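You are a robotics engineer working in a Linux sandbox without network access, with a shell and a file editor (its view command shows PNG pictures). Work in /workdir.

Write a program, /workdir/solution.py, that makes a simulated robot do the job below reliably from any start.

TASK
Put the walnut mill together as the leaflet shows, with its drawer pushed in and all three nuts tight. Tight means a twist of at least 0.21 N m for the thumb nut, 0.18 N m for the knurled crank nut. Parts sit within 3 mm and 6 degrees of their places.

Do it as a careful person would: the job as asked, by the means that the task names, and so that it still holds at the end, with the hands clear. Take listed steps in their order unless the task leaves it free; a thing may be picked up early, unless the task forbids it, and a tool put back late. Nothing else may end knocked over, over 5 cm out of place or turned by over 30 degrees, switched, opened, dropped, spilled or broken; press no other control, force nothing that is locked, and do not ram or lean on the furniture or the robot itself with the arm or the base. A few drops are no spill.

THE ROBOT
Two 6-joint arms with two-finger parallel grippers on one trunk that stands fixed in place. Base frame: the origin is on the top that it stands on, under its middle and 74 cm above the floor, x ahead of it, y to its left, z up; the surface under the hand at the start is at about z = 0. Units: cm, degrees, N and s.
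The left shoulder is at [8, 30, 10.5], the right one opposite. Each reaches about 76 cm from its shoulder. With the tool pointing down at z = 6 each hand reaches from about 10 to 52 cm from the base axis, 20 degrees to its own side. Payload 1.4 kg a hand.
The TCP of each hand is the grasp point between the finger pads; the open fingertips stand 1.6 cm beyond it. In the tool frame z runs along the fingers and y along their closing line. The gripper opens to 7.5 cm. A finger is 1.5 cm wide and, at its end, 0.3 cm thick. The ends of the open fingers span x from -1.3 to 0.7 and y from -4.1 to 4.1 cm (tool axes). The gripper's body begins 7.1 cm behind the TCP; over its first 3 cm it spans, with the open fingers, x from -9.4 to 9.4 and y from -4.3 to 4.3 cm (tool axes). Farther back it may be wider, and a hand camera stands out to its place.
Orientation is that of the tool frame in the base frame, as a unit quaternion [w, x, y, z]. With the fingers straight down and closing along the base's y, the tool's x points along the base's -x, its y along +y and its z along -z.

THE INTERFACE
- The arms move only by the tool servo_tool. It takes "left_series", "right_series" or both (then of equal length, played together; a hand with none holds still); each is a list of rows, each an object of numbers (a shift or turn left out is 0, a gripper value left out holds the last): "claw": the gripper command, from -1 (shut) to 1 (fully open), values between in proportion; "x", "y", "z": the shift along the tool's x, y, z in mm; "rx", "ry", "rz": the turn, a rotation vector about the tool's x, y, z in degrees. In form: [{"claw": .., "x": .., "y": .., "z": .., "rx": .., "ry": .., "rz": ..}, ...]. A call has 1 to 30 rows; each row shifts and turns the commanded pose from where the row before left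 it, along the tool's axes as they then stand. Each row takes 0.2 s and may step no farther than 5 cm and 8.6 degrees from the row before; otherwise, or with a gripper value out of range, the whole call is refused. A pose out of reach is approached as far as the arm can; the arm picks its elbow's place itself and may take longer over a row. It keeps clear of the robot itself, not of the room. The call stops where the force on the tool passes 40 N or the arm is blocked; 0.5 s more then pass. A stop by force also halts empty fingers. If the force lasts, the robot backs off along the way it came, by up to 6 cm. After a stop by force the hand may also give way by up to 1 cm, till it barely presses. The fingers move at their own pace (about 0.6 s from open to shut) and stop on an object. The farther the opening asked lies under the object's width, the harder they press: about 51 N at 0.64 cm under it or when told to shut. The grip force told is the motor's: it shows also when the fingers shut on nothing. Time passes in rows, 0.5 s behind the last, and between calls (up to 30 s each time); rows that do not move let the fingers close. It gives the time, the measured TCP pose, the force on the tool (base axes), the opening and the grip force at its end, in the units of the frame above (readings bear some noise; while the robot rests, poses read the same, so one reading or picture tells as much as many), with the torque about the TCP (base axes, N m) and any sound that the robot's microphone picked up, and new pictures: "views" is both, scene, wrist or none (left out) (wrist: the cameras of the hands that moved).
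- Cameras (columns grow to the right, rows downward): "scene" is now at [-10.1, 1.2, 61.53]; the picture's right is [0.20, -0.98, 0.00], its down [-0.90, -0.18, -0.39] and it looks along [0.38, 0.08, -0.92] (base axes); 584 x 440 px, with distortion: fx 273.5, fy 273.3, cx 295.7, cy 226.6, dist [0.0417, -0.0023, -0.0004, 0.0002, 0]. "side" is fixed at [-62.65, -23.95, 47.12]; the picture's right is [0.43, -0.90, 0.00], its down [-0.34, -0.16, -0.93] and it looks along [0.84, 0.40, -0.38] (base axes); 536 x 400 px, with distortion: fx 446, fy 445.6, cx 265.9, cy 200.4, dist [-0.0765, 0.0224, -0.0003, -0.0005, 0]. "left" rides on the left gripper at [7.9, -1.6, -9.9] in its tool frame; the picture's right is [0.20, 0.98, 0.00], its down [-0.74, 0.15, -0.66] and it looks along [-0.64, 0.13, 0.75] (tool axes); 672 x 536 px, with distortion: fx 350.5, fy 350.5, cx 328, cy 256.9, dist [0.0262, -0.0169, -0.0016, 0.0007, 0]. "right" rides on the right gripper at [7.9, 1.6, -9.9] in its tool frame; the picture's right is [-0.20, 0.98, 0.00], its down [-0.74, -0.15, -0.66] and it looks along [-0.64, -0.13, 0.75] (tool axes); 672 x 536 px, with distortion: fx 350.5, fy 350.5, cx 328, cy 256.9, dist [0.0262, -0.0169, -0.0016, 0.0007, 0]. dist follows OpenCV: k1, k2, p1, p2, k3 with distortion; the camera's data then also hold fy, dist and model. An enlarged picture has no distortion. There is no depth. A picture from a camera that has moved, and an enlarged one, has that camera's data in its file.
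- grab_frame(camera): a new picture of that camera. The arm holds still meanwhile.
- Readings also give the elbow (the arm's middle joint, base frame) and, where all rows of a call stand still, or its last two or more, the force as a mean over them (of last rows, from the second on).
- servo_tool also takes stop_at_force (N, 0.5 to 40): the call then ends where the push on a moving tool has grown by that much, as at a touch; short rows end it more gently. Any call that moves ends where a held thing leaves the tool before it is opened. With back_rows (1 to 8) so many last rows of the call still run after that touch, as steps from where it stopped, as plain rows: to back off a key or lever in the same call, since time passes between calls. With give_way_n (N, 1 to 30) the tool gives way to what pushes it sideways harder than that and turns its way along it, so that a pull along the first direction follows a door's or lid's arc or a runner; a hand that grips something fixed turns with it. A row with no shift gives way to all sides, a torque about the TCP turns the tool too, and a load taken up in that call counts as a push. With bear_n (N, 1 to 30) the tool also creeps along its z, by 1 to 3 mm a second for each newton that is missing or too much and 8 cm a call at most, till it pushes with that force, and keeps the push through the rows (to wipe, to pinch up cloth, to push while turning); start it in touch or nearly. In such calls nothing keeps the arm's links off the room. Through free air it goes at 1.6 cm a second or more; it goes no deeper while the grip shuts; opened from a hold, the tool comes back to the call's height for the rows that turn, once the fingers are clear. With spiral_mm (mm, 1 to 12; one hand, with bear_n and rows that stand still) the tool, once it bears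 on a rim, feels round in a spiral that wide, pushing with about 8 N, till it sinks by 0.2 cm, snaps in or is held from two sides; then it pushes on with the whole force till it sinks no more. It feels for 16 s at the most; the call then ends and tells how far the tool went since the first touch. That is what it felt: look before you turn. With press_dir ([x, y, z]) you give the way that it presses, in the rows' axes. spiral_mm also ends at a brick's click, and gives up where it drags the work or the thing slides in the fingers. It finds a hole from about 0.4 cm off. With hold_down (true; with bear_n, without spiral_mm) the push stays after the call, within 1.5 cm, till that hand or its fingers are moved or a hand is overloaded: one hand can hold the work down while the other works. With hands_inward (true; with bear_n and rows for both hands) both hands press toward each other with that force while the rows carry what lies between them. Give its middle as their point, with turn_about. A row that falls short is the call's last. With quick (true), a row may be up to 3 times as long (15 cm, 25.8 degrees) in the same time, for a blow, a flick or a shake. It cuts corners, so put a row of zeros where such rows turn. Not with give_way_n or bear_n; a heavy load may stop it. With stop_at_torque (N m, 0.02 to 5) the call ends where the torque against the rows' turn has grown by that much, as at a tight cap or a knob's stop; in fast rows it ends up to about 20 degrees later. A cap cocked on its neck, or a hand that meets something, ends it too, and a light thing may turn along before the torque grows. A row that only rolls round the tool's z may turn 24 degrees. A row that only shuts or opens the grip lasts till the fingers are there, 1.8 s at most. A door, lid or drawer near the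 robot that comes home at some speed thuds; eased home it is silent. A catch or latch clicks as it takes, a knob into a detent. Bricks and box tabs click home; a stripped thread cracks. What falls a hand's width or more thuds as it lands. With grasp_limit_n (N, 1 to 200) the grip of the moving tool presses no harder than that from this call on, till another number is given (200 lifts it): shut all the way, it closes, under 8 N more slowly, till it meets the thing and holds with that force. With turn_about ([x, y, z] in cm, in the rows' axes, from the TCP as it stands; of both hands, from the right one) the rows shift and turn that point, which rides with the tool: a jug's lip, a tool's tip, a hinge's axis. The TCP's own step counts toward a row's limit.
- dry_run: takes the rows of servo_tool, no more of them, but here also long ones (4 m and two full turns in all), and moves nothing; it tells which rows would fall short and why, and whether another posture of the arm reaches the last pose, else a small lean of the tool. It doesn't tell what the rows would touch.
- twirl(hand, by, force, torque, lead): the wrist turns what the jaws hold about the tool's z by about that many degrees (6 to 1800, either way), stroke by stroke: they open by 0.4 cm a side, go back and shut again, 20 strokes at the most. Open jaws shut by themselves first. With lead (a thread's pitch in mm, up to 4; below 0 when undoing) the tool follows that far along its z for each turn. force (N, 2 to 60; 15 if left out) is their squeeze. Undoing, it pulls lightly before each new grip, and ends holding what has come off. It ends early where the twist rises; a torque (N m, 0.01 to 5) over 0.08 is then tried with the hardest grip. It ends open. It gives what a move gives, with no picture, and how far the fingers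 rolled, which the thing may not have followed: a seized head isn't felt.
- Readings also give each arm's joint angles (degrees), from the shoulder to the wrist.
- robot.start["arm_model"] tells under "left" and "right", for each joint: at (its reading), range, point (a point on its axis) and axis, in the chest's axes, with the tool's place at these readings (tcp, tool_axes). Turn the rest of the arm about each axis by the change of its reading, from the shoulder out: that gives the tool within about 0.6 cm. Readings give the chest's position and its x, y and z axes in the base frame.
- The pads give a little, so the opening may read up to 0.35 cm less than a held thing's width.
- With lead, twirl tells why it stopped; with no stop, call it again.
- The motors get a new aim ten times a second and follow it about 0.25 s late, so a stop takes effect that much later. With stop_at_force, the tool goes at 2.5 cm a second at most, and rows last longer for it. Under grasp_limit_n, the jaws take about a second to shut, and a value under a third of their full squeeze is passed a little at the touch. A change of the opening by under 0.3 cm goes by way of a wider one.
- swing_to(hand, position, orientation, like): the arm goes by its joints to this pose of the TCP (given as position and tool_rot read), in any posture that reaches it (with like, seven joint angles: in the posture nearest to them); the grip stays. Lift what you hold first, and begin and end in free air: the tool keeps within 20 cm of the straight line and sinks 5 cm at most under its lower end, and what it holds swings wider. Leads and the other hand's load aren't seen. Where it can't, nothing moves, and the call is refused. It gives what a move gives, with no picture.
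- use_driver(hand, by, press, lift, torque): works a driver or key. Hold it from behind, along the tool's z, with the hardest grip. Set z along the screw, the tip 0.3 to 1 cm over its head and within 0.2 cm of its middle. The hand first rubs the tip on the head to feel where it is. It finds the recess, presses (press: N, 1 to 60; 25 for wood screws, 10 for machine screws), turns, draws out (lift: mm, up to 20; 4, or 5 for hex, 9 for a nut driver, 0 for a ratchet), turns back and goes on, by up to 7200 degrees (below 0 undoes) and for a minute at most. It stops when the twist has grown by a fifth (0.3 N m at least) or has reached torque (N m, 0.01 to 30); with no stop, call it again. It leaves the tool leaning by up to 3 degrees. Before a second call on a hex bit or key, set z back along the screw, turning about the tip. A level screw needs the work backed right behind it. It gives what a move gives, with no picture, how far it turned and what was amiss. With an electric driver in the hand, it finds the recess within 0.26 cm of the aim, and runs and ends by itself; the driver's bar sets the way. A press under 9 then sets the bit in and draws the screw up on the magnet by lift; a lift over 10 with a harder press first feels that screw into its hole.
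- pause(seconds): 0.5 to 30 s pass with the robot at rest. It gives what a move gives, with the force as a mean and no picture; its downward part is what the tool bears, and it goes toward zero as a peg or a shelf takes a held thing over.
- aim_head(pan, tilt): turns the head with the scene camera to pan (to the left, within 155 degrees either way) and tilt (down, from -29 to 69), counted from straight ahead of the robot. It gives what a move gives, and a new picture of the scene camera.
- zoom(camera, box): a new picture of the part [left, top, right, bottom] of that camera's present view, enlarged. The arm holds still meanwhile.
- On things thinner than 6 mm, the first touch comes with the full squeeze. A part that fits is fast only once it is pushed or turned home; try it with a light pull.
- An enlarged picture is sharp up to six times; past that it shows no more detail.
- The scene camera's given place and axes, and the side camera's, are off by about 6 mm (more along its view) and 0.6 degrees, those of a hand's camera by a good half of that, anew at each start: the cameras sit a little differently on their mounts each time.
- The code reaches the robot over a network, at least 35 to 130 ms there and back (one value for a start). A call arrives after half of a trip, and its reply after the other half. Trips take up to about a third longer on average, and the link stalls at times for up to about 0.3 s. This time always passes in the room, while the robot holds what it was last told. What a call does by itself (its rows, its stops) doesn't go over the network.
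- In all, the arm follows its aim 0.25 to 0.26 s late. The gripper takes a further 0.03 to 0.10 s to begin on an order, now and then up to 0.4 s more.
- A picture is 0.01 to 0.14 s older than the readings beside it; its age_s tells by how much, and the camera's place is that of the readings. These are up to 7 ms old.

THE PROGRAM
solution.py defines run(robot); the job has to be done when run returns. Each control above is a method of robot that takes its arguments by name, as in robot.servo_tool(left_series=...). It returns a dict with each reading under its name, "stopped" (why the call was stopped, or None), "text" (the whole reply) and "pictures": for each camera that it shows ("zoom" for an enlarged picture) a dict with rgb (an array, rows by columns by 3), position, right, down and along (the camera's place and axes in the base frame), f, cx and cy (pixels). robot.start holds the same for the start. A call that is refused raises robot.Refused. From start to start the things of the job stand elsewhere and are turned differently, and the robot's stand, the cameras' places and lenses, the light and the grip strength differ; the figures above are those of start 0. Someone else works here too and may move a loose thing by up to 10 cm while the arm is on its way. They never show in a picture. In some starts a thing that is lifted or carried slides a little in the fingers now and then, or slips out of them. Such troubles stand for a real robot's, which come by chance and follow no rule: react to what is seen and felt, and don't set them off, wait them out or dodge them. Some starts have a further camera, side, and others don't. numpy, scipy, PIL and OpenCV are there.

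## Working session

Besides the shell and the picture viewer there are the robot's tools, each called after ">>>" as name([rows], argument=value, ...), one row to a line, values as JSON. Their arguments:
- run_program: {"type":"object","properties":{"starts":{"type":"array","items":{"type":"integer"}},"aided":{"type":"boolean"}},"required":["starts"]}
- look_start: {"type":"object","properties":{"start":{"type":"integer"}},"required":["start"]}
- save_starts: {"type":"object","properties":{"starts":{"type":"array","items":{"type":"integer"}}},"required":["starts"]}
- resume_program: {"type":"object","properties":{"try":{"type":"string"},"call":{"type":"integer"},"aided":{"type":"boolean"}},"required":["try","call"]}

Start 0 reads:
clock: 0.0
left_position: [39.7, 29.61, 12.37]
left_tool_rot: [-0.011, -0.001, 1.0, -0.004]
left_ft_force: [0.1, -0.8, 0.7]
left_torque: [-0.05, 0.02, 0.02]
left_gripper_width: 7.5
left_finger_force: 0.1
left_joint angles: [0.4, 25.7, 0.0, 73.6, 81.9, 89.6, 0.5]
left_elbow: [19.4, 29.9, 34.3]
right_position: [30.76, -29.69, 12.51]
right_tool_rot: [-0.01, 0.002, 1.0, 0.002]
right_ft_force: [-1.5, 0.1, 0.1]
right_torque: [0.01, -0.01, 0.0]
right_gripper_width: 7.5
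right_finger_force: 0.1
right_joint angles: [0.5, 5.1, 0.0, 99.4, 76.5, 89.8, 0.7]
right_elbow: [10.39, -30.0, 36.8]
chest position: [-0.02, 0.02, 10.5]
chest axes: [[1.0, 0.0, 0.0], [0.0, 1.0, 0.0], [0.0, 0.0, 1.0]]
head pan, tilt: [11.6, 67.2]
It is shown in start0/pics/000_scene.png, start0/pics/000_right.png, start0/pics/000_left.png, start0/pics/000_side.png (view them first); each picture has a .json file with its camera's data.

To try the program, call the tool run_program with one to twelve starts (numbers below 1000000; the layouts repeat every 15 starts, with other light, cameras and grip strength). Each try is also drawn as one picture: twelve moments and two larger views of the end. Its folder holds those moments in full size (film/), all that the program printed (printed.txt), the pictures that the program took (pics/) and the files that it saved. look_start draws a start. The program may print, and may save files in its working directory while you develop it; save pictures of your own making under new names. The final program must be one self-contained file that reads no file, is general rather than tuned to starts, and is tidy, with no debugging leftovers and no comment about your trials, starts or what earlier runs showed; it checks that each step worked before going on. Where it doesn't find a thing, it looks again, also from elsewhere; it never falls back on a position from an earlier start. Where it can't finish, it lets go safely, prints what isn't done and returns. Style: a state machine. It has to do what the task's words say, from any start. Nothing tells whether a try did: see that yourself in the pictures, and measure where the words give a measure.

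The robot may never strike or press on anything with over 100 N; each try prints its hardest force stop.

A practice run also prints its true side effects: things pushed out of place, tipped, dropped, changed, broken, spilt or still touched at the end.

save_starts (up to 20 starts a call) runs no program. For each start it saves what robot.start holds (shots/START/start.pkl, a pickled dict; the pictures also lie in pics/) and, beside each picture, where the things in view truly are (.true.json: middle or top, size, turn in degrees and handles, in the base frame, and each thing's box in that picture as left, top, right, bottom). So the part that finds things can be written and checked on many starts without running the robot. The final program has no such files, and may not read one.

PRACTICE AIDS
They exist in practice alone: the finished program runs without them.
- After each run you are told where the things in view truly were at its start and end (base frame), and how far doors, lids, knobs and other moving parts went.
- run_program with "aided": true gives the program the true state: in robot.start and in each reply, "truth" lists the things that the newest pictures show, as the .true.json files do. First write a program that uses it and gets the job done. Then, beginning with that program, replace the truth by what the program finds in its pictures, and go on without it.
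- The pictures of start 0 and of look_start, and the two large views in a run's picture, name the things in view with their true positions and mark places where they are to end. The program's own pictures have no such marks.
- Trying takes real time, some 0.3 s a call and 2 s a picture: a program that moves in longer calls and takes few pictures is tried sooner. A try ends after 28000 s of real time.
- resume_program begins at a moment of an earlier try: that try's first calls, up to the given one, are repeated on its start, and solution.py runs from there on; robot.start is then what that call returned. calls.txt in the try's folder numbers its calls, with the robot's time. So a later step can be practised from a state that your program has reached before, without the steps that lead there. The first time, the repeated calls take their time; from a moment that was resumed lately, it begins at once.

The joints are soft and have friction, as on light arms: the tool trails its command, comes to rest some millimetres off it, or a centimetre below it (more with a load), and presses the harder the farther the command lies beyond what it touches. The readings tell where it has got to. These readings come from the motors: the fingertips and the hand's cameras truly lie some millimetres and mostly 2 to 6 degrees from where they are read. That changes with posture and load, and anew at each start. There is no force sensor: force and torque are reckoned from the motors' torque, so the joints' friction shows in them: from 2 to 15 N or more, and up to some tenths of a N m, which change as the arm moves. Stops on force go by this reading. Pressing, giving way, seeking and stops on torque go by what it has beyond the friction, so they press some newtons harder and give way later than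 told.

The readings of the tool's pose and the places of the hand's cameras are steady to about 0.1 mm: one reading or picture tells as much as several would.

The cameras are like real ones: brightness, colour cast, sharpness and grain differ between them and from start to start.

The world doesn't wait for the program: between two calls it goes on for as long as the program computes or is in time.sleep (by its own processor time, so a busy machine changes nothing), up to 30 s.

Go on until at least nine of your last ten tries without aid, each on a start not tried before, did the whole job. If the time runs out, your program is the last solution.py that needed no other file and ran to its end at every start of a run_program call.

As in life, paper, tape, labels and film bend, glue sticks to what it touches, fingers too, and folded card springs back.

```bash
cd /workdir && ls -laR . | head -50 && cat start0/pics/*.json | head -150; nproc; free -g; python3 -V
```

```text
.:
total 16
drwxr-xr-x  4 agent agent 4096 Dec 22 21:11 .
drwxr-xr-x 22 root  root  4096 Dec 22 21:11 ..
drwxr-xr-x  2 agent agent 4096 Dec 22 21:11 pics
drwxr-xr-x  3 agent agent 4096 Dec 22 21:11 start0

./pics:
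total 8
drwxr-xr-x 2 agent agent 4096 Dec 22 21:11 .
drwxr-xr-x 4 agent agent 4096 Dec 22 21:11 ..

./start0:
total 12
drwxr-xr-x 3 agent agent 4096 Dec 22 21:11 .
drwxr-xr-x 4 agent agent 4096 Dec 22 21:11 ..
drwxr-xr-x 2 agent agent 4096 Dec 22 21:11 pics

./start0/pics:
total 1512
drwxr-xr-x 2 agent agent   4096 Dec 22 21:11 .
drwxr-xr-x 3 agent agent   4096 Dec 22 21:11 ..
-rw-r--r-- 1 agent agent    270 Jan  1  1970 000_left.json
-rw-r--r-- 1 agent agent 372752 Jan  1  1970 000_left.png
-rw-r--r-- 1 agent agent    277 Jan  1  1970 000_right.json
-rw-r--r-- 1 agent agent 502653 Jan  1  1970 000_right.png
-rw-r--r-- 1 agent agent    271 Jan  1  1970 000_scene.json
-rw-r--r-- 1 agent agent 343541 Jan  1  1970 000_scene.png
-rw-r--r-- 1 agent agent    276 Jan  1  1970 000_side.json
-rw-r--r-- 1 agent agent 297032 Jan  1  1970 000_side.png
{"position": [32.02, 28.09, 22.56], "right": [-0.204, 0.9789, -0.0036], "down": [0.7534, 0.1593, 0.638], "along": [0.6252, 0.1275, -0.77], "f": 350.5, "cx": 328.0, "cy": 256.9, "fy": 350.5, "dist": [0.0262, -0.0169, -0.0016, 0.0007, 0], "model": "radial", "age_s": 0.04}{"position": [23.08, -28.04, 22.54], "right": [0.2071, 0.9784, -0.0037], "down": [0.7516, -0.1566, 0.6408], "along": [0.6263, -0.1354, -0.7678], "f": 350.5, "cx": 328.0, "cy": 256.9, "fy": 350.5, "dist": [0.0262, -0.0169, -0.0016, 0.0007, 0], "model": "radial", "age_s": 0.028}{"position": [-10.1, 1.2, 61.53], "right": [0.2007, -0.9797, 0.0], "down": [-0.9028, -0.1849, -0.3882], "along": [0.3803, 0.0779, -0.9216], "f": 273.5, "cx": 295.7, "cy": 226.6, "fy": 273.3, "dist": [0.0417, -0.0023, -0.0004, 0.0002, 0], "model": "radial", "age_s": 0.03}{"position": [-62.65, -23.95, 47.12], "right": [0.4272, -0.9042, 0.0], "down": [-0.3427, -0.1619, -0.9254], "along": [0.8367, 0.3953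, -0.379], "f": 446.0, "cx": 265.9, "cy": 200.4, "fy": 445.6, "dist": [-0.0765, 0.0224, -0.0003, -0.0005, 0], "model": "radial", "age_s": 0.103}2
               total        used        free      shared  buff/cache   available
Mem:               3           0           3           0           0           3
Swap:              0           0           0
Python 3.13.15
```

View /workdir/start0/pics/000_scene.png

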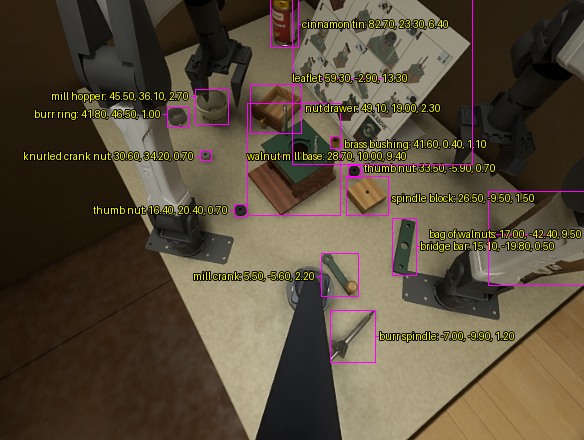

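View /workdir/start0/pics/000_right.png

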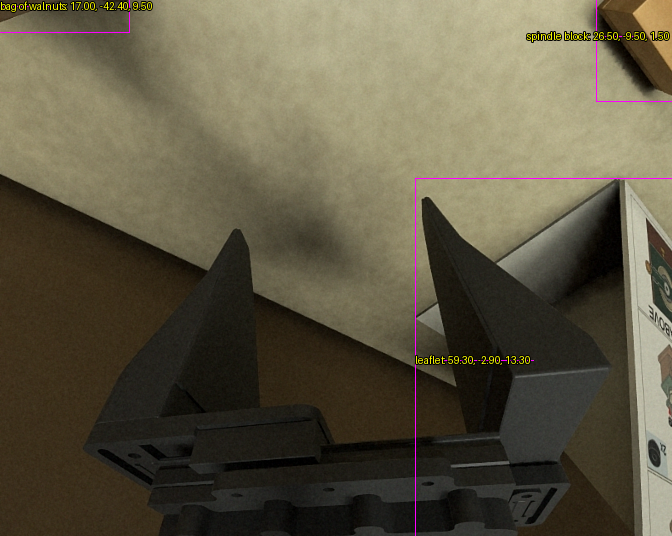

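View /workdir/start0/pics/000_left.png

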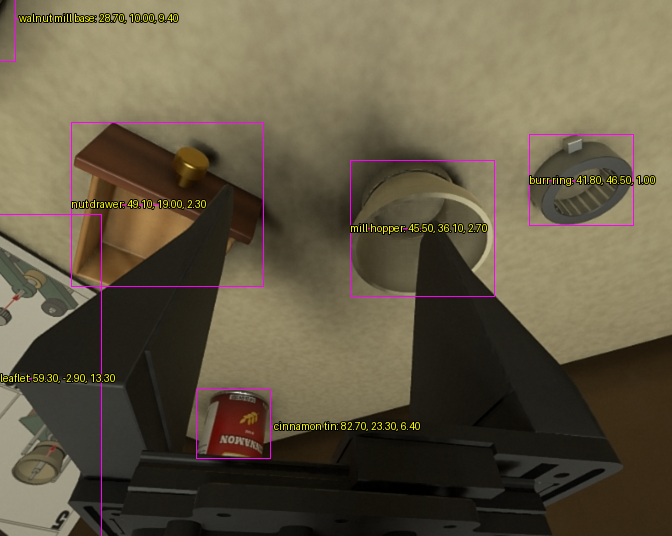

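View /workdir/start0/pics/000_side.png

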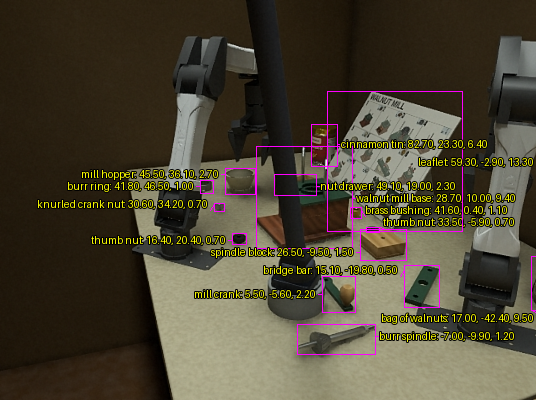

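>>> save_starts(starts=[0,1,2,3,4,5,6,7,8,9,10,11,12,13,14])

```text
shots/0: start.pkl, pics/000_scene.true.json, pics/000_right.true.json, pics/000_left.true.json, pics/000_side.true.json
shots/1: start.pkl, pics/000_scene.true.json, pics/000_right.true.json, pics/000_left.true.json, pics/000_side.true.json
shots/2: start.pkl, pics/000_scene.true.json, pics/000_right.true.json, pics/000_left.true.json, pics/000_side.true.json
shots/3: start.pkl, pics/000_scene.true.json, pics/000_right.true.json, pics/000_left.true.json, pics/000_side.true.json
shots/4: start.pkl, pics/000_scene.true.json, pics/000_right.true.json, pics/000_left.true.json, pics/000_side.true.json
shots/5: start.pkl, pics/000_scene.true.json, pics/000_right.true.json, pics/000_left.true.json, pics/000_side.true.json
shots/6: start.pkl, pics/000_scene.true.json, pics/000_right.true.json, pics/000_left.true.json, pics/000_side.true.json
shots/7: start.pkl, pics/000_scene.true.json, pics/000_right.true.json, pics/000_left.true.json, pics/000_side.true.json
shots/8: start.pkl, pics/000_scene.true.json, pics/000_right.true.json, pics/000_left.true.json, pics/000_side.true.json
shots/9: start.pkl, pics/000_scene.true.json, pics/000_right.true.json, pics/000_left.true.json, pics/000_side.true.json
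shots/10: start.pkl, pics/000_scene.true.json, pics/000_right.true.json, pics/000_left.true.json, pics/000_side.true.json
shots/11: start.pkl, pics/000_scene.true.json, pics/000_right.true.json, pics/000_left.true.json, pics/000_side.true.json
shots/12: start.pkl, pics/000_scene.true.json, pics/000_right.true.json, pics/000_left.true.json, pics/000_side.true.json
shots/13: start.pkl, pics/000_scene.true.json, pics/000_right.true.json, pics/000_left.true.json, pics/000_side.true.json
shots/14: start.pkl, pics/000_scene.true.json, pics/000_right.true.json, pics/000_left.true.json, pics/000_side.true.json
```

```bash
cd /workdir && ls -R shots | head -40; cat shots/0/*scene*.true.json 2>/dev/null || cat shots/0/pics/*scene*.true.json; pip list 2>/dev/null
```

```text
shots:
0
1
10
11
12
13
14
2
3
4
5
6
7
8
9

shots/0:
pics
start.pkl

shots/0/pics:
000_left.json
000_left.png
000_left.true.json
000_right.json
000_right.png
000_right.true.json
000_scene.json
000_scene.png
000_scene.true.json
000_side.json
000_side.png
000_side.true.json

shots/1:
pics
start.pkl

shots/1/pics:
{"time_s": 0.0, "things": [{"name": "walnut mill base", "centre": [28.7, 10.0, 9.4], "size": [15.0, 18.0, 18.8], "yaw": -131.0, "tilt": 0, "foot_top_z": [0.0, 18.8], "box": [247, 103, 340, 215]}, {"name": "nut drawer", "centre": [49.1, 19.0, 2.3], "size": [10.4, 13.3, 4.5], "yaw": -114.0, "tilt": 0, "foot_top_z": [0.0, 4.5], "box": [250, 84, 301, 133]}, {"name": "burr ring", "centre": [41.8, 46.5, 1.0], "size": [5.2, 6.6, 2.0], "yaw": 126.0, "tilt": 0, "foot_top_z": [0.0, 2.0], "box": [167, 107, 188, 127]}, {"name": "burr spindle", "centre": [-7.0, -9.9, 1.2], "size": [3.3, 3.3, 14.9], "yaw": 51.0, "tilt": 96, "foot_top_z": [-1.8, 4.2], "box": [330, 310, 375, 362]}, {"name": "mill hopper", "centre": [45.5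, 36.1, 2.7], "size": [8.6, 8.6, 5.4], "yaw": -45.0, "tilt": 0, "foot_top_z": [0.0, 5.4], "box": [195, 89, 228, 124]}, {"name": "bridge bar", "centre": [15.1, -19.8, 0.5], "size": [13.6, 3.0, 1.0], "yaw": -7.0, "tilt": 0, "foot_top_z": [0.0, 1.0], "box": [392, 218, 416, 275]}, {"name": "brass bushing", "centre": [41.6, 0.4, 1.1], "size": [2.6, 2.6, 2.1], "yaw": -69.0, "tilt": 0, "foot_top_z": [0.0, 2.1], "box": [330, 136, 340, 148]}, {"name": "mill crank", "centre": [5.5, -5.6, 2.2], "size": [10.8, 2.6, 4.4], "yaw": -136.0, "tilt": 0, "foot_top_z": [0.0, 4.4], "box": [321, 253, 358, 296]}, {"name": "thumb nut", "centre": [16.4, 20.4, 0.7], "size": [3.0, 3.0, 1.4], "yaw": 61.0, "tilt": 0, "foot_top_z": [0.0, 1.4], "box": [234, 204, 247, 216]}, {"name": "thumb nut", "centre": [33.5, -5.9, 0.7], "size": [3.0, 3.0, 1.4], "yaw": -134.0, "tilt": 0, "foot_top_z": [0.0, 1.4], "box": [348, 165, 360, 177]}, {"name": "knurled crank nut", "centre": [30.6, 34.2, 0.7], "size": [2.6, 2.6, 1.4], "yaw": 67.0, "tilt": 0, "foot_top_z": [0.0, 1.4], "box": [200, 150, 211, 160]}, {"name": "bag of walnuts", "centre": [17.0, -42.4, 9.5], "size": [13.5, 5.2, 19.0], "yaw": -147.0, "tilt": 0, "foot_top_z": [0.0, 19.0], "box": [488, 191, 602, 285]}, {"name": "spindle block", "centre": [26.5, -9.5, 1.5], "size": [7.0, 7.0, 3.0], "yaw": -135.0, "tilt": 0, "foot_top_z": [0.0, 3.0], "box": [346, 176, 388, 215]}, {"name": "leaflet", "centre": [59.3, -2.9, 13.3], "size": [42.0, 19.3, 26.5], "yaw": -138.0, "tilt": 0, "foot_top_z": [0.0, 26.5], "box": [292, -4, 472, 164]}, {"name": "cinnamon tin", "centre": [82.7, 23.3, 6.4], "size": [8.6, 8.6, 12.8], "yaw": -124.0, "tilt": 0, "foot_top_z": [0.0, 12.8], "box": [270, -1, 298, 47]}]}
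```

```bash
cd /workdir && python3 -c "
import sys
import numpy, scipy, cv2, PIL
print(numpy.__version__, scipy.__version__, cv2.__version__, PIL.__version__)
import pkgutil
print([m.name for m in pkgutil.iter_modules() if 'site-packages' in str(m.module_finder)])
"; which gcc g++ cc clang rustc; lscpu | head -40
python3 -c "
import pickle
d=pickle.load(open('shots/0/start.pkl','rb'))
for k,v in d.items():
    if k=='pictures':
        for c,p in v.items(): print(c,{a:(b.shape if a=='rgb' else b) for a,b in p.items()})
    else: print(k,':',v)
"
```

```text
2.3.5 1.16.1 4.12.0 12.3.0
['OpenGL', 'PIL', 'absl', 'etils', 'fsspec', 'glfw', 'importlib_resources', 'mujoco', 'numpy', 'scipy', 'typing_extensions', 'zipp']
stopped : None
text : clock: 0.0
left_position: [39.7, 29.61, 12.37]
left_tool_rot: [-0.011, -0.001, 1.0, -0.004]
left_ft_force: [0.1, -0.8, 0.7]
left_torque: [-0.05, 0.02, 0.02]
left_gripper_width: 7.5
left_finger_force: 0.1
left_joint angles: [0.4, 25.7, 0.0, 73.6, 81.9, 89.6, 0.5]
left_elbow: [19.4, 29.9, 34.3]
right_position: [30.76, -29.69, 12.51]
right_tool_rot: [-0.01, 0.002, 1.0, 0.002]
right_ft_force: [-1.5, 0.1, 0.1]
right_torque: [0.01, -0.01, 0.0]
right_gripper_width: 7.5
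right_finger_force: 0.1
right_joint angles: [0.5, 5.1, 0.0, 99.4, 76.5, 89.8, 0.7]
right_elbow: [10.39, -30.0, 36.8]
chest position: [-0.02, 0.02, 10.5]
chest axes: [[1.0, 0.0, 0.0], [0.0, 1.0, 0.0], [0.0, 0.0, 1.0]]
head pan, tilt: [11.6, 67.2]
clock : 0.0
left_position : [39.7, 29.61, 12.37]
left_tool_rot : [-0.011, -0.001, 1.0, -0.004]
left_ft_force : [0.1, -0.8, 0.7]
left_torque : [-0.05, 0.02, 0.02]
left_gripper_width : 7.5
left_finger_force : 0.1
left_joint angles : [0.4, 25.7, 0.0, 73.6, 81.9, 89.6, 0.5]
left_elbow : [19.4, 29.9, 34.3]
right_position : [30.76, -29.69, 12.51]
right_tool_rot : [-0.01, 0.002, 1.0, 0.002]
right_ft_force : [-1.5, 0.1, 0.1]
right_torque : [0.01, -0.01, 0.0]
right_gripper_width : 7.5
right_finger_force : 0.1
right_joint angles : [0.5, 5.1, 0.0, 99.4, 76.5, 89.8, 0.7]
right_elbow : [10.39, -30.0, 36.8]
chest position : [-0.02, 0.02, 10.5]
chest axes : [[1.0, 0.0, 0.0], [0.0, 1.0, 0.0], [0.0, 0.0, 1.0]]
head pan, tilt : [11.6, 67.2]
scene {'position': array([-10.1 ,   1.2 ,  61.53]), 'right': array([ 0.2007, -0.9797,  0.    ]), 'down': array([-0.9028, -0.1849, -0.3882]), 'along': array([ 0.3803,  0.0779, -0.9216]), 'f': 273.5, 'cx': 295.7, 'cy': 226.6, 'fy': 273.3, 'dist': array([ 0.0417, -0.0023, -0.0004,  0.0002,  0.    ]), 'model': 'radial', 'age_s': 0.03, 'rgb': (440, 584, 3)}
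right {'position': array([ 23.08, -28.04,  22.54]), 'right': array([ 0.2071,  0.9784, -0.0037]), 'down': array([ 0.7516, -0.1566,  0.6408]), 'along': array([ 0.6263, -0.1354, -0.7678]), 'f': 350.5, 'cx': 328.0, 'cy': 256.9, 'fy': 350.5, 'dist': array([ 0.0262, -0.0169, -0.0016,  0.0007,  0.    ]), 'model': 'radial', 'age_s': 0.028, 'rgb': (536, 672, 3)}
left {'position': array([32.02, 28.09, 22.56]), 'right': array([-0.204 ,  0.9789, -0.0036]), 'down': array([0.7534, 0.1593, 0.638 ]), 'along': array([ 0.6252,  0.1275, -0.77  ]), 'f': 350.5, 'cx': 328.0, 'cy': 256.9, 'fy': 350.5, 'dist': array([ 0.0262, -0.0169, -0.0016,  0.0007,  0.    ]), 'model': 'radial', 'age_s': 0.04, 'rgb': (536, 672, 3)}
side {'position': array([-62.65, -23.95,  47.12]), 'right': array([ 0.4272, -0.9042,  0.    ]), 'down': array([-0.3427, -0.1619, -0.9254]), 'along': array([ 0.8367,  0.3953, -0.379 ]), 'f': 446.0, 'cx': 265.9, 'cy': 200.4, 'fy': 445.6, 'dist': array([-0.0765,  0.0224, -0.0003, -0.0005,  0.    ]), 'model': 'radial', 'age_s': 0.103, 'rgb': (400, 536, 3)}
arm_model : {'left': {'at': [0.41, 25.69, 0.0, 73.55, 81.94, 89.64, 0.48], 'range': [[-148.0, 173.0], [-88.0, 118.0], [0.0, 0.0], [2.0, 175.0], [-88.0, 88.0], [2.0, 178.0], [-118.0, 118.0]], 'point': [[6.0, 30.0, -4.09], [8.0, 29.98, 0.0], [8.0, 29.98, 0.0], [19.44, 29.9, 23.79], [44.59, 29.72, 25.78], [48.38, 29.7, 18.3], [44.36, 29.7, 14.85]], 'axis': [[0.0, 0.0, -1.0], [0.0072, 1.0, 0.0], [0.0, 0.0, 0.0], [0.0072, 1.0, 0.0], [0.0072, 1.0, 0.0], [0.9998, -0.0072, -0.0206], [0.0206, 0.0062, 0.9998]], 'slides': [False, False, False, False, False, False, False], 'tcp': [39.69, 29.62, 1.85], 'tool_axes': [[-0.9998, -0.0012, 0.0206], [-0.0013, 1.0, -0.0061], [-0.0206, -0.0062, -0.9998]]}, 'right': {'at': [0.46, 5.15, 0.0, 99.43, 76.49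, 89.81, 0.69], 'range': [[-148.0, 173.0], [-88.0, 118.0], [0.0, 0.0], [2.0, 175.0], [-88.0, 88.0], [2.0, 178.0], [-118.0, 118.0]], 'point': [[6.0, -30.0, -4.09], [8.0, -29.98, 0.0], [8.0, -29.98, 0.0], [10.37, -29.96, 26.3], [35.59, -29.76, 25.94], [39.4, -29.73, 18.47], [35.39, -29.75, 15.01]], 'axis': [[0.0, 0.0, 1.0], [-0.008, 1.0, 0.0], [0.0, 0.0, 0.0], [-0.008, 1.0, 0.0], [-0.008, 1.0, 0.0], [-0.9998, -0.008, 0.0185], [-0.0185, 0.0032, -0.9998]], 'slides': [False, False, False, False, False, False, False], 'tcp': [30.75, -29.69, 2.0], 'tool_axes': [[-0.9998, 0.004, 0.0185], [0.0041, 1.0, 0.0031], [-0.0185, 0.0032, -0.9998]]}}which: no gcc in (/usr/local/sbin:/usr/local/bin:/usr/sbin:/usr/bin:/sbin:/bin)
which: no g++ in (/usr/local/sbin:/usr/local/bin:/usr/sbin:/usr/bin:/sbin:/bin)
which: no cc in (/usr/local/sbin:/usr/local/bin:/usr/sbin:/usr/bin:/sbin:/bin)
which: no clang in (/usr/local/sbin:/usr/local/bin:/usr/sbin:/usr/bin:/sbin:/bin)
which: no rustc in (/usr/local/sbin:/usr/local/bin:/usr/sbin:/usr/bin:/sbin:/bin)
bash: lscpu: command not found
```

```bash
cd /workdir && python3 -c "
import pickle,numpy as np,cv2
from PIL import Image
ims=[]
for s in range(15):
    d=pickle.load(open(f'shots/{s}/start.pkl','rb'))
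    im=d['pictures']['scene']['rgb'].copy()
    print(s,im.shape,d['pictures']['scene']['position'],d['pictures']['scene']['f'],d['pictures']['left']['rgb'].shape,d['pictures']['left']['f'],list(d['pictures']), d['left_position'],d['right_position'])
    im=cv2.resize(im,(584,440))
    cv2.putText(im,str(s),(5,25),0,0.8,(255,255,0),2)
    ims.append(im)
ims.append(ims[0]*0)
for k in range(0,16,4):
    Image.fromarray(np.vstack([np.hstack(ims[k:k+2]),np.hstack(ims[k+2:k+4])])).save(f'/tmp/m{k//4}.png')
"
```

```text
0 (440, 584, 3) [-10.1    1.2   61.53] 273.5 (536, 672, 3) 350.5 ['scene', 'right', 'left', 'side'] [39.7, 29.61, 12.37] [30.76, -29.69, 12.51]
1 (440, 584, 3) [-8.52  0.73 62.94] 221.1 (536, 672, 3) 350.5 ['scene', 'right', 'left', 'side'] [39.85, 29.6, 12.42] [30.66, -29.71, 17.99]
2 (440, 584, 3) [-9.12 -0.8  62.33] 300.9 (536, 672, 3) 350.5 ['scene', 'right', 'left', 'side'] [39.86, 29.62, 11.31] [39.81, -29.65, 12.02]
3 (440, 584, 3) [-9.65  0.71 61.83] 294.1 (536, 672, 3) 350.5 ['scene', 'right', 'left', 'side'] [39.86, 29.61, 11.63] [30.24, -24.2, 12.3]
4 (440, 584, 3) [-9.04  1.07 62.43] 257.9 (536, 672, 3) 350.5 ['scene', 'right', 'left', 'side'] [39.83, 29.62, 12.41] [30.66, -29.7, 12.71]
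5 (440, 584, 3) [-8.81  0.36 62.6 ] 223.9 (536, 672, 3) 350.5 ['scene', 'right', 'left', 'side'] [39.84, 29.58, 12.26] [30.74, -29.68, 12.73]
6 (440, 584, 3) [-8.49  0.39 62.95] 274.4 (536, 672, 3) 350.5 ['scene', 'right', 'left', 'side'] [39.79, 30.13, 10.97] [30.4, -29.64, 12.7]
7 (440, 584, 3) [-8.99  1.01 62.47] 225.8 (536, 672, 3) 350.5 ['scene', 'right', 'left', 'side'] [39.8, 29.62, 12.49] [30.78, -29.64, 13.04]
8 (440, 584, 3) [-9.38  3.13 62.73] 252.6 (536, 672, 3) 350.5 ['scene', 'right', 'left', 'side'] [39.78, 29.65, 10.56] [39.89, -29.65, 12.95]
9 (440, 584, 3) [-9.56  1.27 61.99] 252.9 (536, 672, 3) 350.5 ['scene', 'right', 'left', 'side'] [39.78, 29.61, 11.84] [30.71, -29.67, 12.49]
10 (440, 584, 3) [-8.62  0.52 62.82] 235.0 (536, 672, 3) 350.5 ['scene', 'right', 'left', 'side'] [39.84, 29.69, 12.42] [30.66, -29.71, 12.52]
11 (440, 584, 3) [-8.77 -0.14 62.63] 268.0 (536, 672, 3) 350.5 ['scene', 'right', 'left', 'side'] [39.23, 29.66, 11.43] [39.81, -29.72, 11.91]
12 (440, 584, 3) [-8.7   0.83 62.75] 241.4 (536, 672, 3) 350.5 ['scene', 'right', 'left', 'side'] [39.98, 29.63, 10.75] [30.83, -29.73, 18.18]
13 (440, 584, 3) [-8.94  2.55 62.94] 247.2 (536, 672, 3) 350.5 ['scene', 'right', 'left', 'side'] [30.03, 24.22, 12.77] [39.81, -29.62, 12.21]
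14 (440, 584, 3) [-8.61  3.3  63.68] 297.8 (536, 672, 3) 350.5 ['scene', 'right', 'left', 'side'] [15.88, 53.98, 12.56] [39.29, -29.6, 11.08]
```

View /tmp/m0.png

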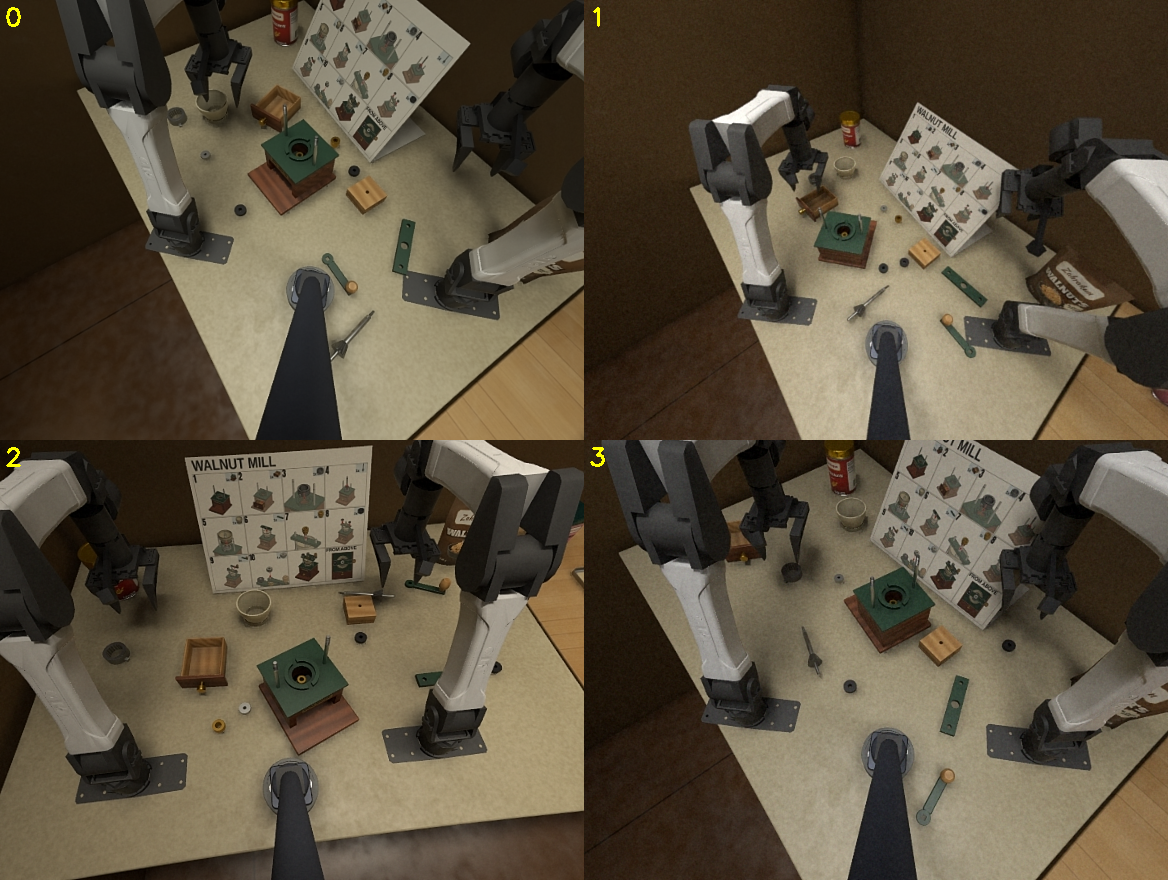

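View /tmp/m1.png

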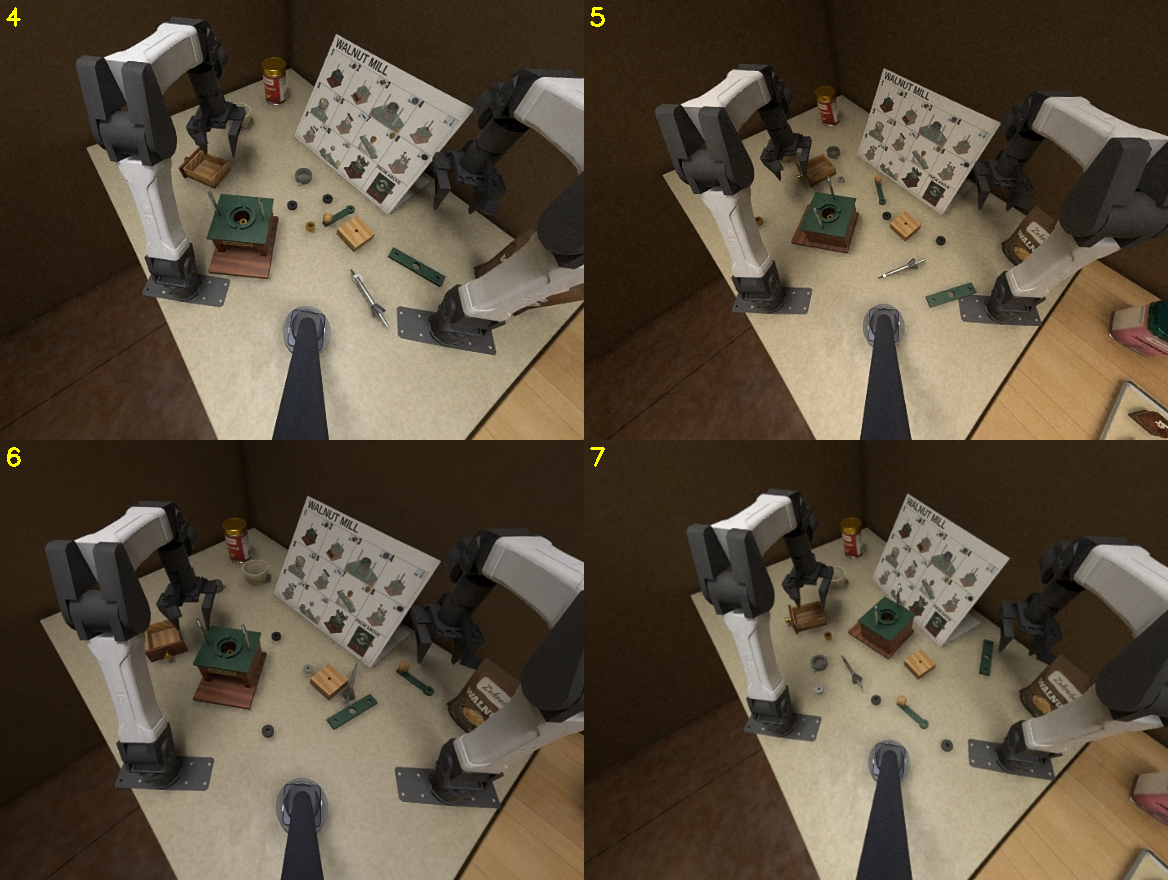

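View /tmp/m2.png

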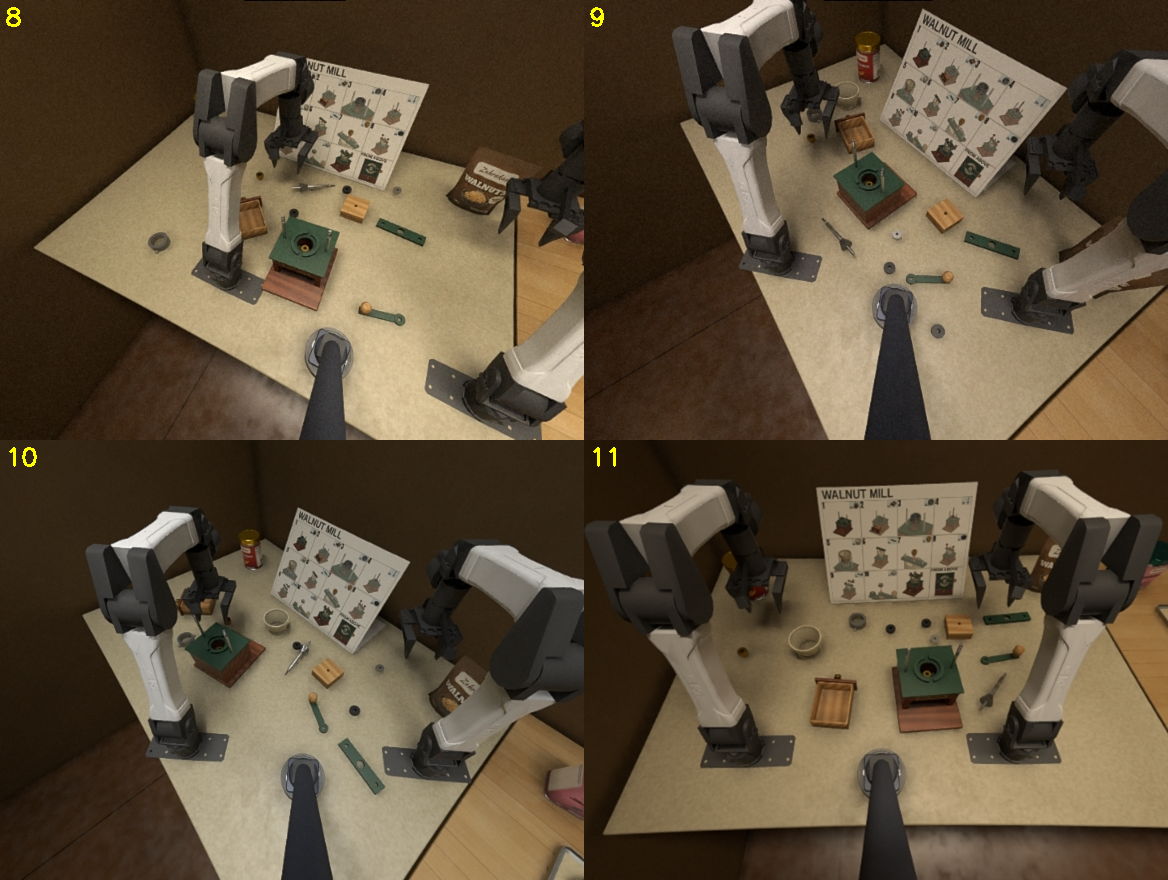

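View /tmp/m3.png

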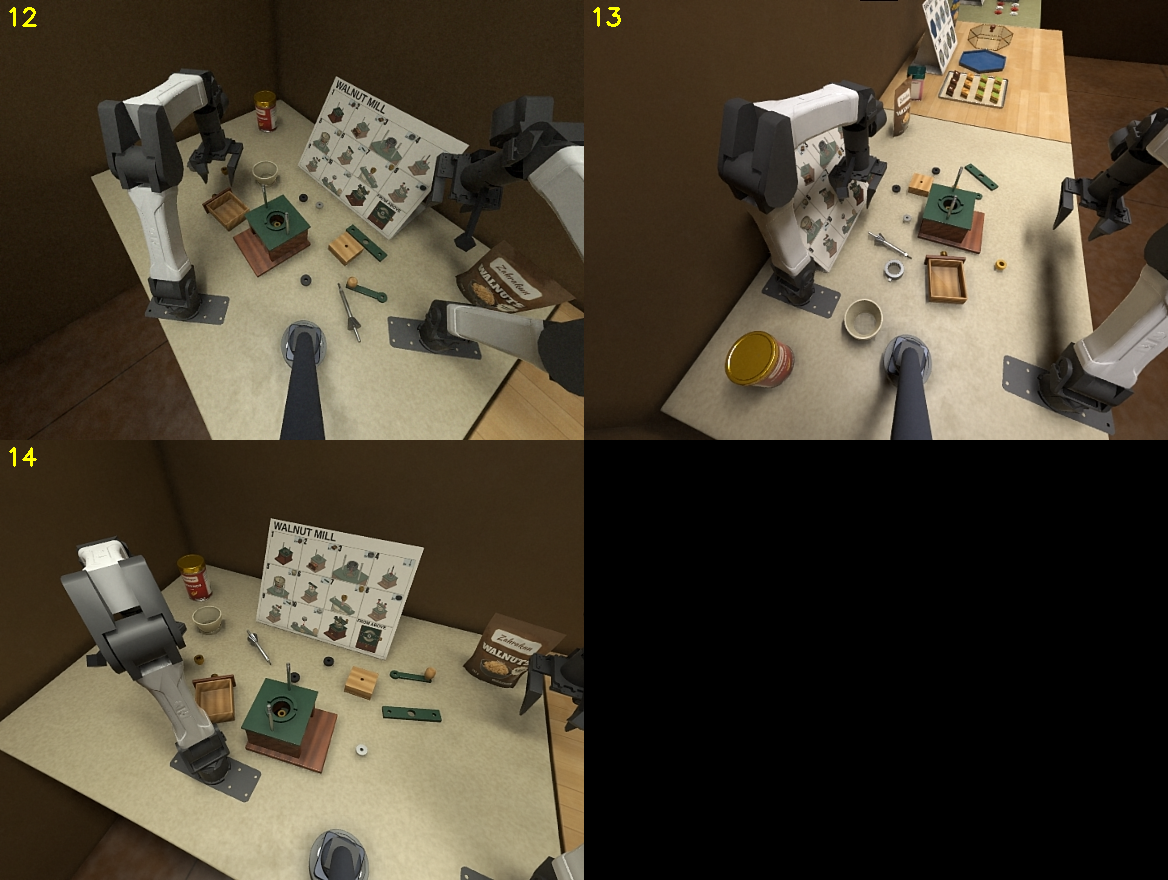

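```bash
cd /workdir && python3 -c "
import json,glob
for s in range(15):
    T={}
    for f in glob.glob(f'shots/{s}/pics/*.true.json'):
        for t in json.load(open(f))['things']:
            T[(t['name'],tuple(t['centre']))]=t
    print('---',s)
    print(' | '.join(f\"{t['name']} {t['centre'][0]:.0f},{t['centre'][1]:.0f} y{t['yaw']:.0f}\" + (f' t{t[\"tilt\"]}' if t['tilt'] else '') for k,t in sorted(T.items())))
S={}
for s in range(15):
    for f in glob.glob(f'shots/{s}/pics/*.true.json'):
        for t in json.load(open(f))['things']:
            S.setdefault(t['name'],set()).add(tuple(t['size']))
            if set(t)-{'name','centre','size','yaw','tilt','foot_top_z','box'}: print(t)
for k,v in S.items(): print(k,v)
"
```

```text
--- 0
bag of walnuts 17,-42 y-147 | brass bushing 42,0 y-69 | bridge bar 15,-20 y-7 | burr ring 42,46 y126 | burr spindle -7,-10 y51 t96 | cinnamon tin 83,23 y-124 | knurled crank nut 31,34 y67 | leaflet 59,-3 y-138 | mill crank 6,-6 y-136 | mill hopper 46,36 y-45 | nut drawer 49,19 y-114 | spindle block 26,-10 y-135 | thumb nut 16,20 y61 | thumb nut 34,-6 y-134 | walnut mill base 29,10 y-131
--- 1
bag of walnuts 17,-42 y-147 | brass bushing 39,-1 y-131 | bridge bar 18,-21 y-132 | burr ring 56,34 y-82 | burr spindle 10,6 y49 t96 | cinnamon tin 83,23 y-124 | knurled crank nut 44,5 y14 | leaflet 49,-12 y-141 | mill crank 4,-18 y43 | mill hopper 61,22 y-38 | nut drawer 42,29 y-131 | spindle block 26,-10 y-135 | thumb nut 20,3 y-137 | thumb nut 23,-4 y-144 | walnut mill base 29,15 y85
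--- 2
bag of walnuts 57,-53 y-102 | brass bushing 14,14 y-138 | bridge bar 20,-38 y-90 | burr ring 35,38 y146 | burr spindle 46,-25 y160 t96 | cinnamon tin 57,40 y-79 | knurled crank nut 17,8 y73 | leaflet 62,-5 y-90 | mill crank 47,-42 y-117 | mill hopper 43,4 y-32 | nut drawer 28,17 y-94 | spindle block 41,-22 y-92 | thumb nut 21,-49 y-134 | thumb nut 33,-21 y65 | walnut mill base 17,-5 y-67
--- 3
bag of walnuts 17,-42 y-147 | brass bushing 65,40 y149 | bridge bar 13,-13 y-14 | burr ring 45,31 y67 | burr spindle 22,21 y120 t96 | cinnamon tin 83,23 y-124 | knurled crank nut 44,18 y-1 | leaflet 54,-10 y-131 | mill crank -6,-10 y-27 | mill hopper 66,18 y-32 | nut drawer 53,46 y-70 | spindle block 26,-10 y-135 | thumb nut 14,10 y34 | thumb nut 29,-26 y-150 | walnut mill base 35,4 y128
--- 4
bag of walnuts 17,-42 y-147 | brass bushing 27,3 y-60 | bridge bar 20,-25 y63 | burr ring 45,7 y77 | burr spindle 10,-13 y126 t87 | cinnamon tin 83,23 y-124 | knurled crank nut 14,-11 y-116 | leaflet 56,-9 y-132 | mill crank 32,-5 y132 | mill hopper 66,33 y-13 | nut drawer 42,38 y162 | spindle block 26,-10 y-135 | thumb nut 33,9 y-168 | thumb nut 37,-1 y65 | walnut mill base 19,19 y-87
--- 5
bag of walnuts 20,-39 y-147 | brass bushing 30,41 y-103 | bridge bar 9,-18 y-71 | burr ring 64,22 y-54 | burr spindle 16,-5 y-156 t96 | knurled crank nut 50,18 y127 | leaflet 57,-9 y-132 | mill crank 45,3 y13 | mill hopper 61,41 y67 | nut drawer 53,28 y-141 | spindle block 30,-6 y-135 | tea tin 2,-60 y-124 | thumb nut 26,-17 y-95 | thumb nut 34,0 y-52 | walnut mill base 29,19 y171
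--- 6
bag of walnuts 20,-39 y-147 | brass bushing 50,52 y42 | bridge bar 22,-12 y124 | burr ring 68,32 y18 | burr spindle 30,-12 y74 t96 | knurled crank nut 34,-0 y93 | leaflet 57,-10 y-135 | mill crank 32,-29 y46 | mill hopper 73,19 y-107 | nut drawer 41,41 y-65 | spindle block 30,-6 y-135 | tea tin 2,-60 y-124 | thumb nut 16,9 y63 | thumb nut 46,9 y124 | walnut mill base 31,20 y-98
--- 7
bag of walnuts 20,-39 y-147 | brass bushing 37,26 y-28 | bridge bar 37,-27 y169 | burr ring 26,26 y71 | burr spindle 25,15 y127 t96 | knurled crank nut 17,23 y-54 | leaflet 60,-6 y-138 | mill crank 14,-5 y54 | mill hopper 64,30 y124 | nut drawer 44,36 y-153 | spindle block 30,-6 y-135 | tea tin 2,-60 y-124 | thumb nut 7,-14 y100 | thumb nut 16,6 y120 | walnut mill base 42,8 y150
--- 8
bag of walnuts 57,-23 y-102 | brass bushing 40,40 y-121 | bridge bar 39,-7 y-95 | burr ring 7,53 y113 | burr spindle 44,22 y36 t96 | knurled crank nut 54,-3 y84 | leaflet 62,22 y-91 | mill crank 14,-8 y102 | mill hopper 46,55 y89 | nut drawer 24,35 y132 | spindle block 40,7 y-90 | tea tin 59,-50 y-79 | thumb nut 32,23 y91 | thumb nut 47,12 y-80 | walnut baklava 36,-58 y-60 | walnut mill base 16,14 y-86
--- 9
bag of walnuts 17,-42 y-147 | brass bushing 47,35 y-161 | bridge bar 21,-22 y-101 | burr ring 58,37 y133 | burr spindle 16,18 y142 t96 | cinnamon tin 83,23 y-124 | knurled crank nut 19,2 y33 | leaflet 55,-7 y-128 | mill crank 8,-7 y-81 | mill hopper 66,28 y-37 | nut drawer 52,22 y123 | spindle block 26,-10 y-135 | thumb nut -3,-10 y122 | thumb nut 9,3 y-143 | walnut mill base 30,10 y50
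--- 10
bag of walnuts 20,-39 y-147 | brass bushing 50,30 y-111 | bridge bar 4,-14 y37 | burr ring 40,42 y55 | burr spindle 36,4 y-121 t96 | knurled crank nut 33,-22 y52 | leaflet 60,-5 y-132 | mill crank 17,-3 y23 | mill hopper 49,12 y115 | nut drawer 57,44 y-177 | spindle block 30,-6 y-135 | tea tin 2,-60 y-124 | thumb nut 18,-14 y20 | thumb nut 40,4 y-9 | walnut mill base 34,25 y61
--- 11
bag of walnuts 57,-53 y-102 | brass bushing 32,38 y-22 | bridge bar 44,-38 y96 | burr ring 44,6 y74 | burr spindle 20,-29 y51 t96 | cinnamon tin 57,40 y-79 | knurled crank nut 37,-16 y4 | leaflet 62,-5 y-87 | mill crank 30,-33 y-80 | mill hopper 34,20 y-101 | nut drawer 18,11 y85 | spindle block 40,-23 y-90 | thumb nut 40,-3 y-21 | thumb nut 43,-14 y-55 | walnut mill base 19,-11 y-86
--- 12
bag of walnuts 17,-42 y-147 | brass bushing 54,34 y80 | bridge bar 30,-16 y46 | burr ring 55,45 y3 | burr spindle 9,-10 y112 t96 | cinnamon tin 83,23 y-124 | knurled crank nut 42,-1 y-2 | leaflet 53,-14 y-133 | mill crank 15,-15 y75 | mill hopper 52,18 y-98 | nut drawer 37,28 y141 | spindle block 26,-10 y-135 | thumb nut 16,1 y-62 | thumb nut 44,4 y-44 | walnut mill base 27,12 y-139
--- 13
brass bushing 31,-17 y4 | bridge bar 65,-8 y51 | burr ring 20,9 y-95 | burr spindle 27,13 y-13 t96 | cinnamon tin -10,27 y11 | knurled crank nut 38,11 y42 | leaflet 34,35 y0 | mill crank 54,-5 y105 | mill hopper 4,12 y100 | nut drawer 23,-4 y106 | spindle block 53,10 y0 | thumb nut 49,18 y-39 | thumb nut 62,7 y-66 | walnut mill base 40,-3 y2
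--- 14
bag of walnuts 57,-23 y-102 | baklava tray 33,-66 y-90 | brass bushing 30,51 y111 | bridge bar 37,-7 y109 | burr ring 21,61 y-107 | burr spindle 42,38 y-35 t96 | chocolate baklava 43,-58 y-60 | knurled crank nut 22,2 y-118 | mill crank 49,-4 y-77 | mill hopper 44,57 y125 | nut drawer 21,40 y124 | pistachio baklava 23,-58 y-60 | spindle block 40,7 y-90 | thumb nut 36,24 y124 | thumb nut 44,18 y-15 | walnut mill base 21,18 y6
walnut mill base {(15.0, 18.0, 18.8)}
nut drawer {(10.4, 13.3, 4.5)}
burr ring {(5.2, 6.6, 2.0)}
burr spindle {(3.3, 3.3, 14.9)}
mill hopper {(8.6, 8.6, 5.4)}
bridge bar {(13.6, 3.0, 1.0)}
brass bushing {(2.6, 2.6, 2.1)}
mill crank {(10.8, 2.6, 4.4)}
thumb nut {(3.0, 3.0, 1.4)}
knurled crank nut {(2.6, 2.6, 1.4)}
bag of walnuts {(13.5, 5.2, 19.0)}
spindle block {(7.0, 7.0, 3.0)}
leaflet {(42.0, 19.3, 26.5)}
cinnamon tin {(8.6, 8.6, 12.8)}
tea tin {(8.2, 8.2, 11.5)}
walnut baklava {(6.6, 3.9, 2.6)}
chocolate baklava {(6.6, 3.9, 2.6)}
pistachio baklava {(6.6, 3.9, 2.6)}
baklava tray {(27.0, 30.0, 1.2)}
```

```bash
cd /workdir && cat > solution.py <<'E'
import numpy as np
def run(robot):
    r=robot.aim_head(pan=-4,tilt=35)
    for t in r['truth']:
        print(t) if t['name']=='leaflet' else None
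    t=[t for t in r['truth'] if t['name']=='leaflet'][0]
    print(r['truth'])
    b=t.get('box')
    print(b)
E
python3 - <<'E'
E
```

```text
(no output)
```

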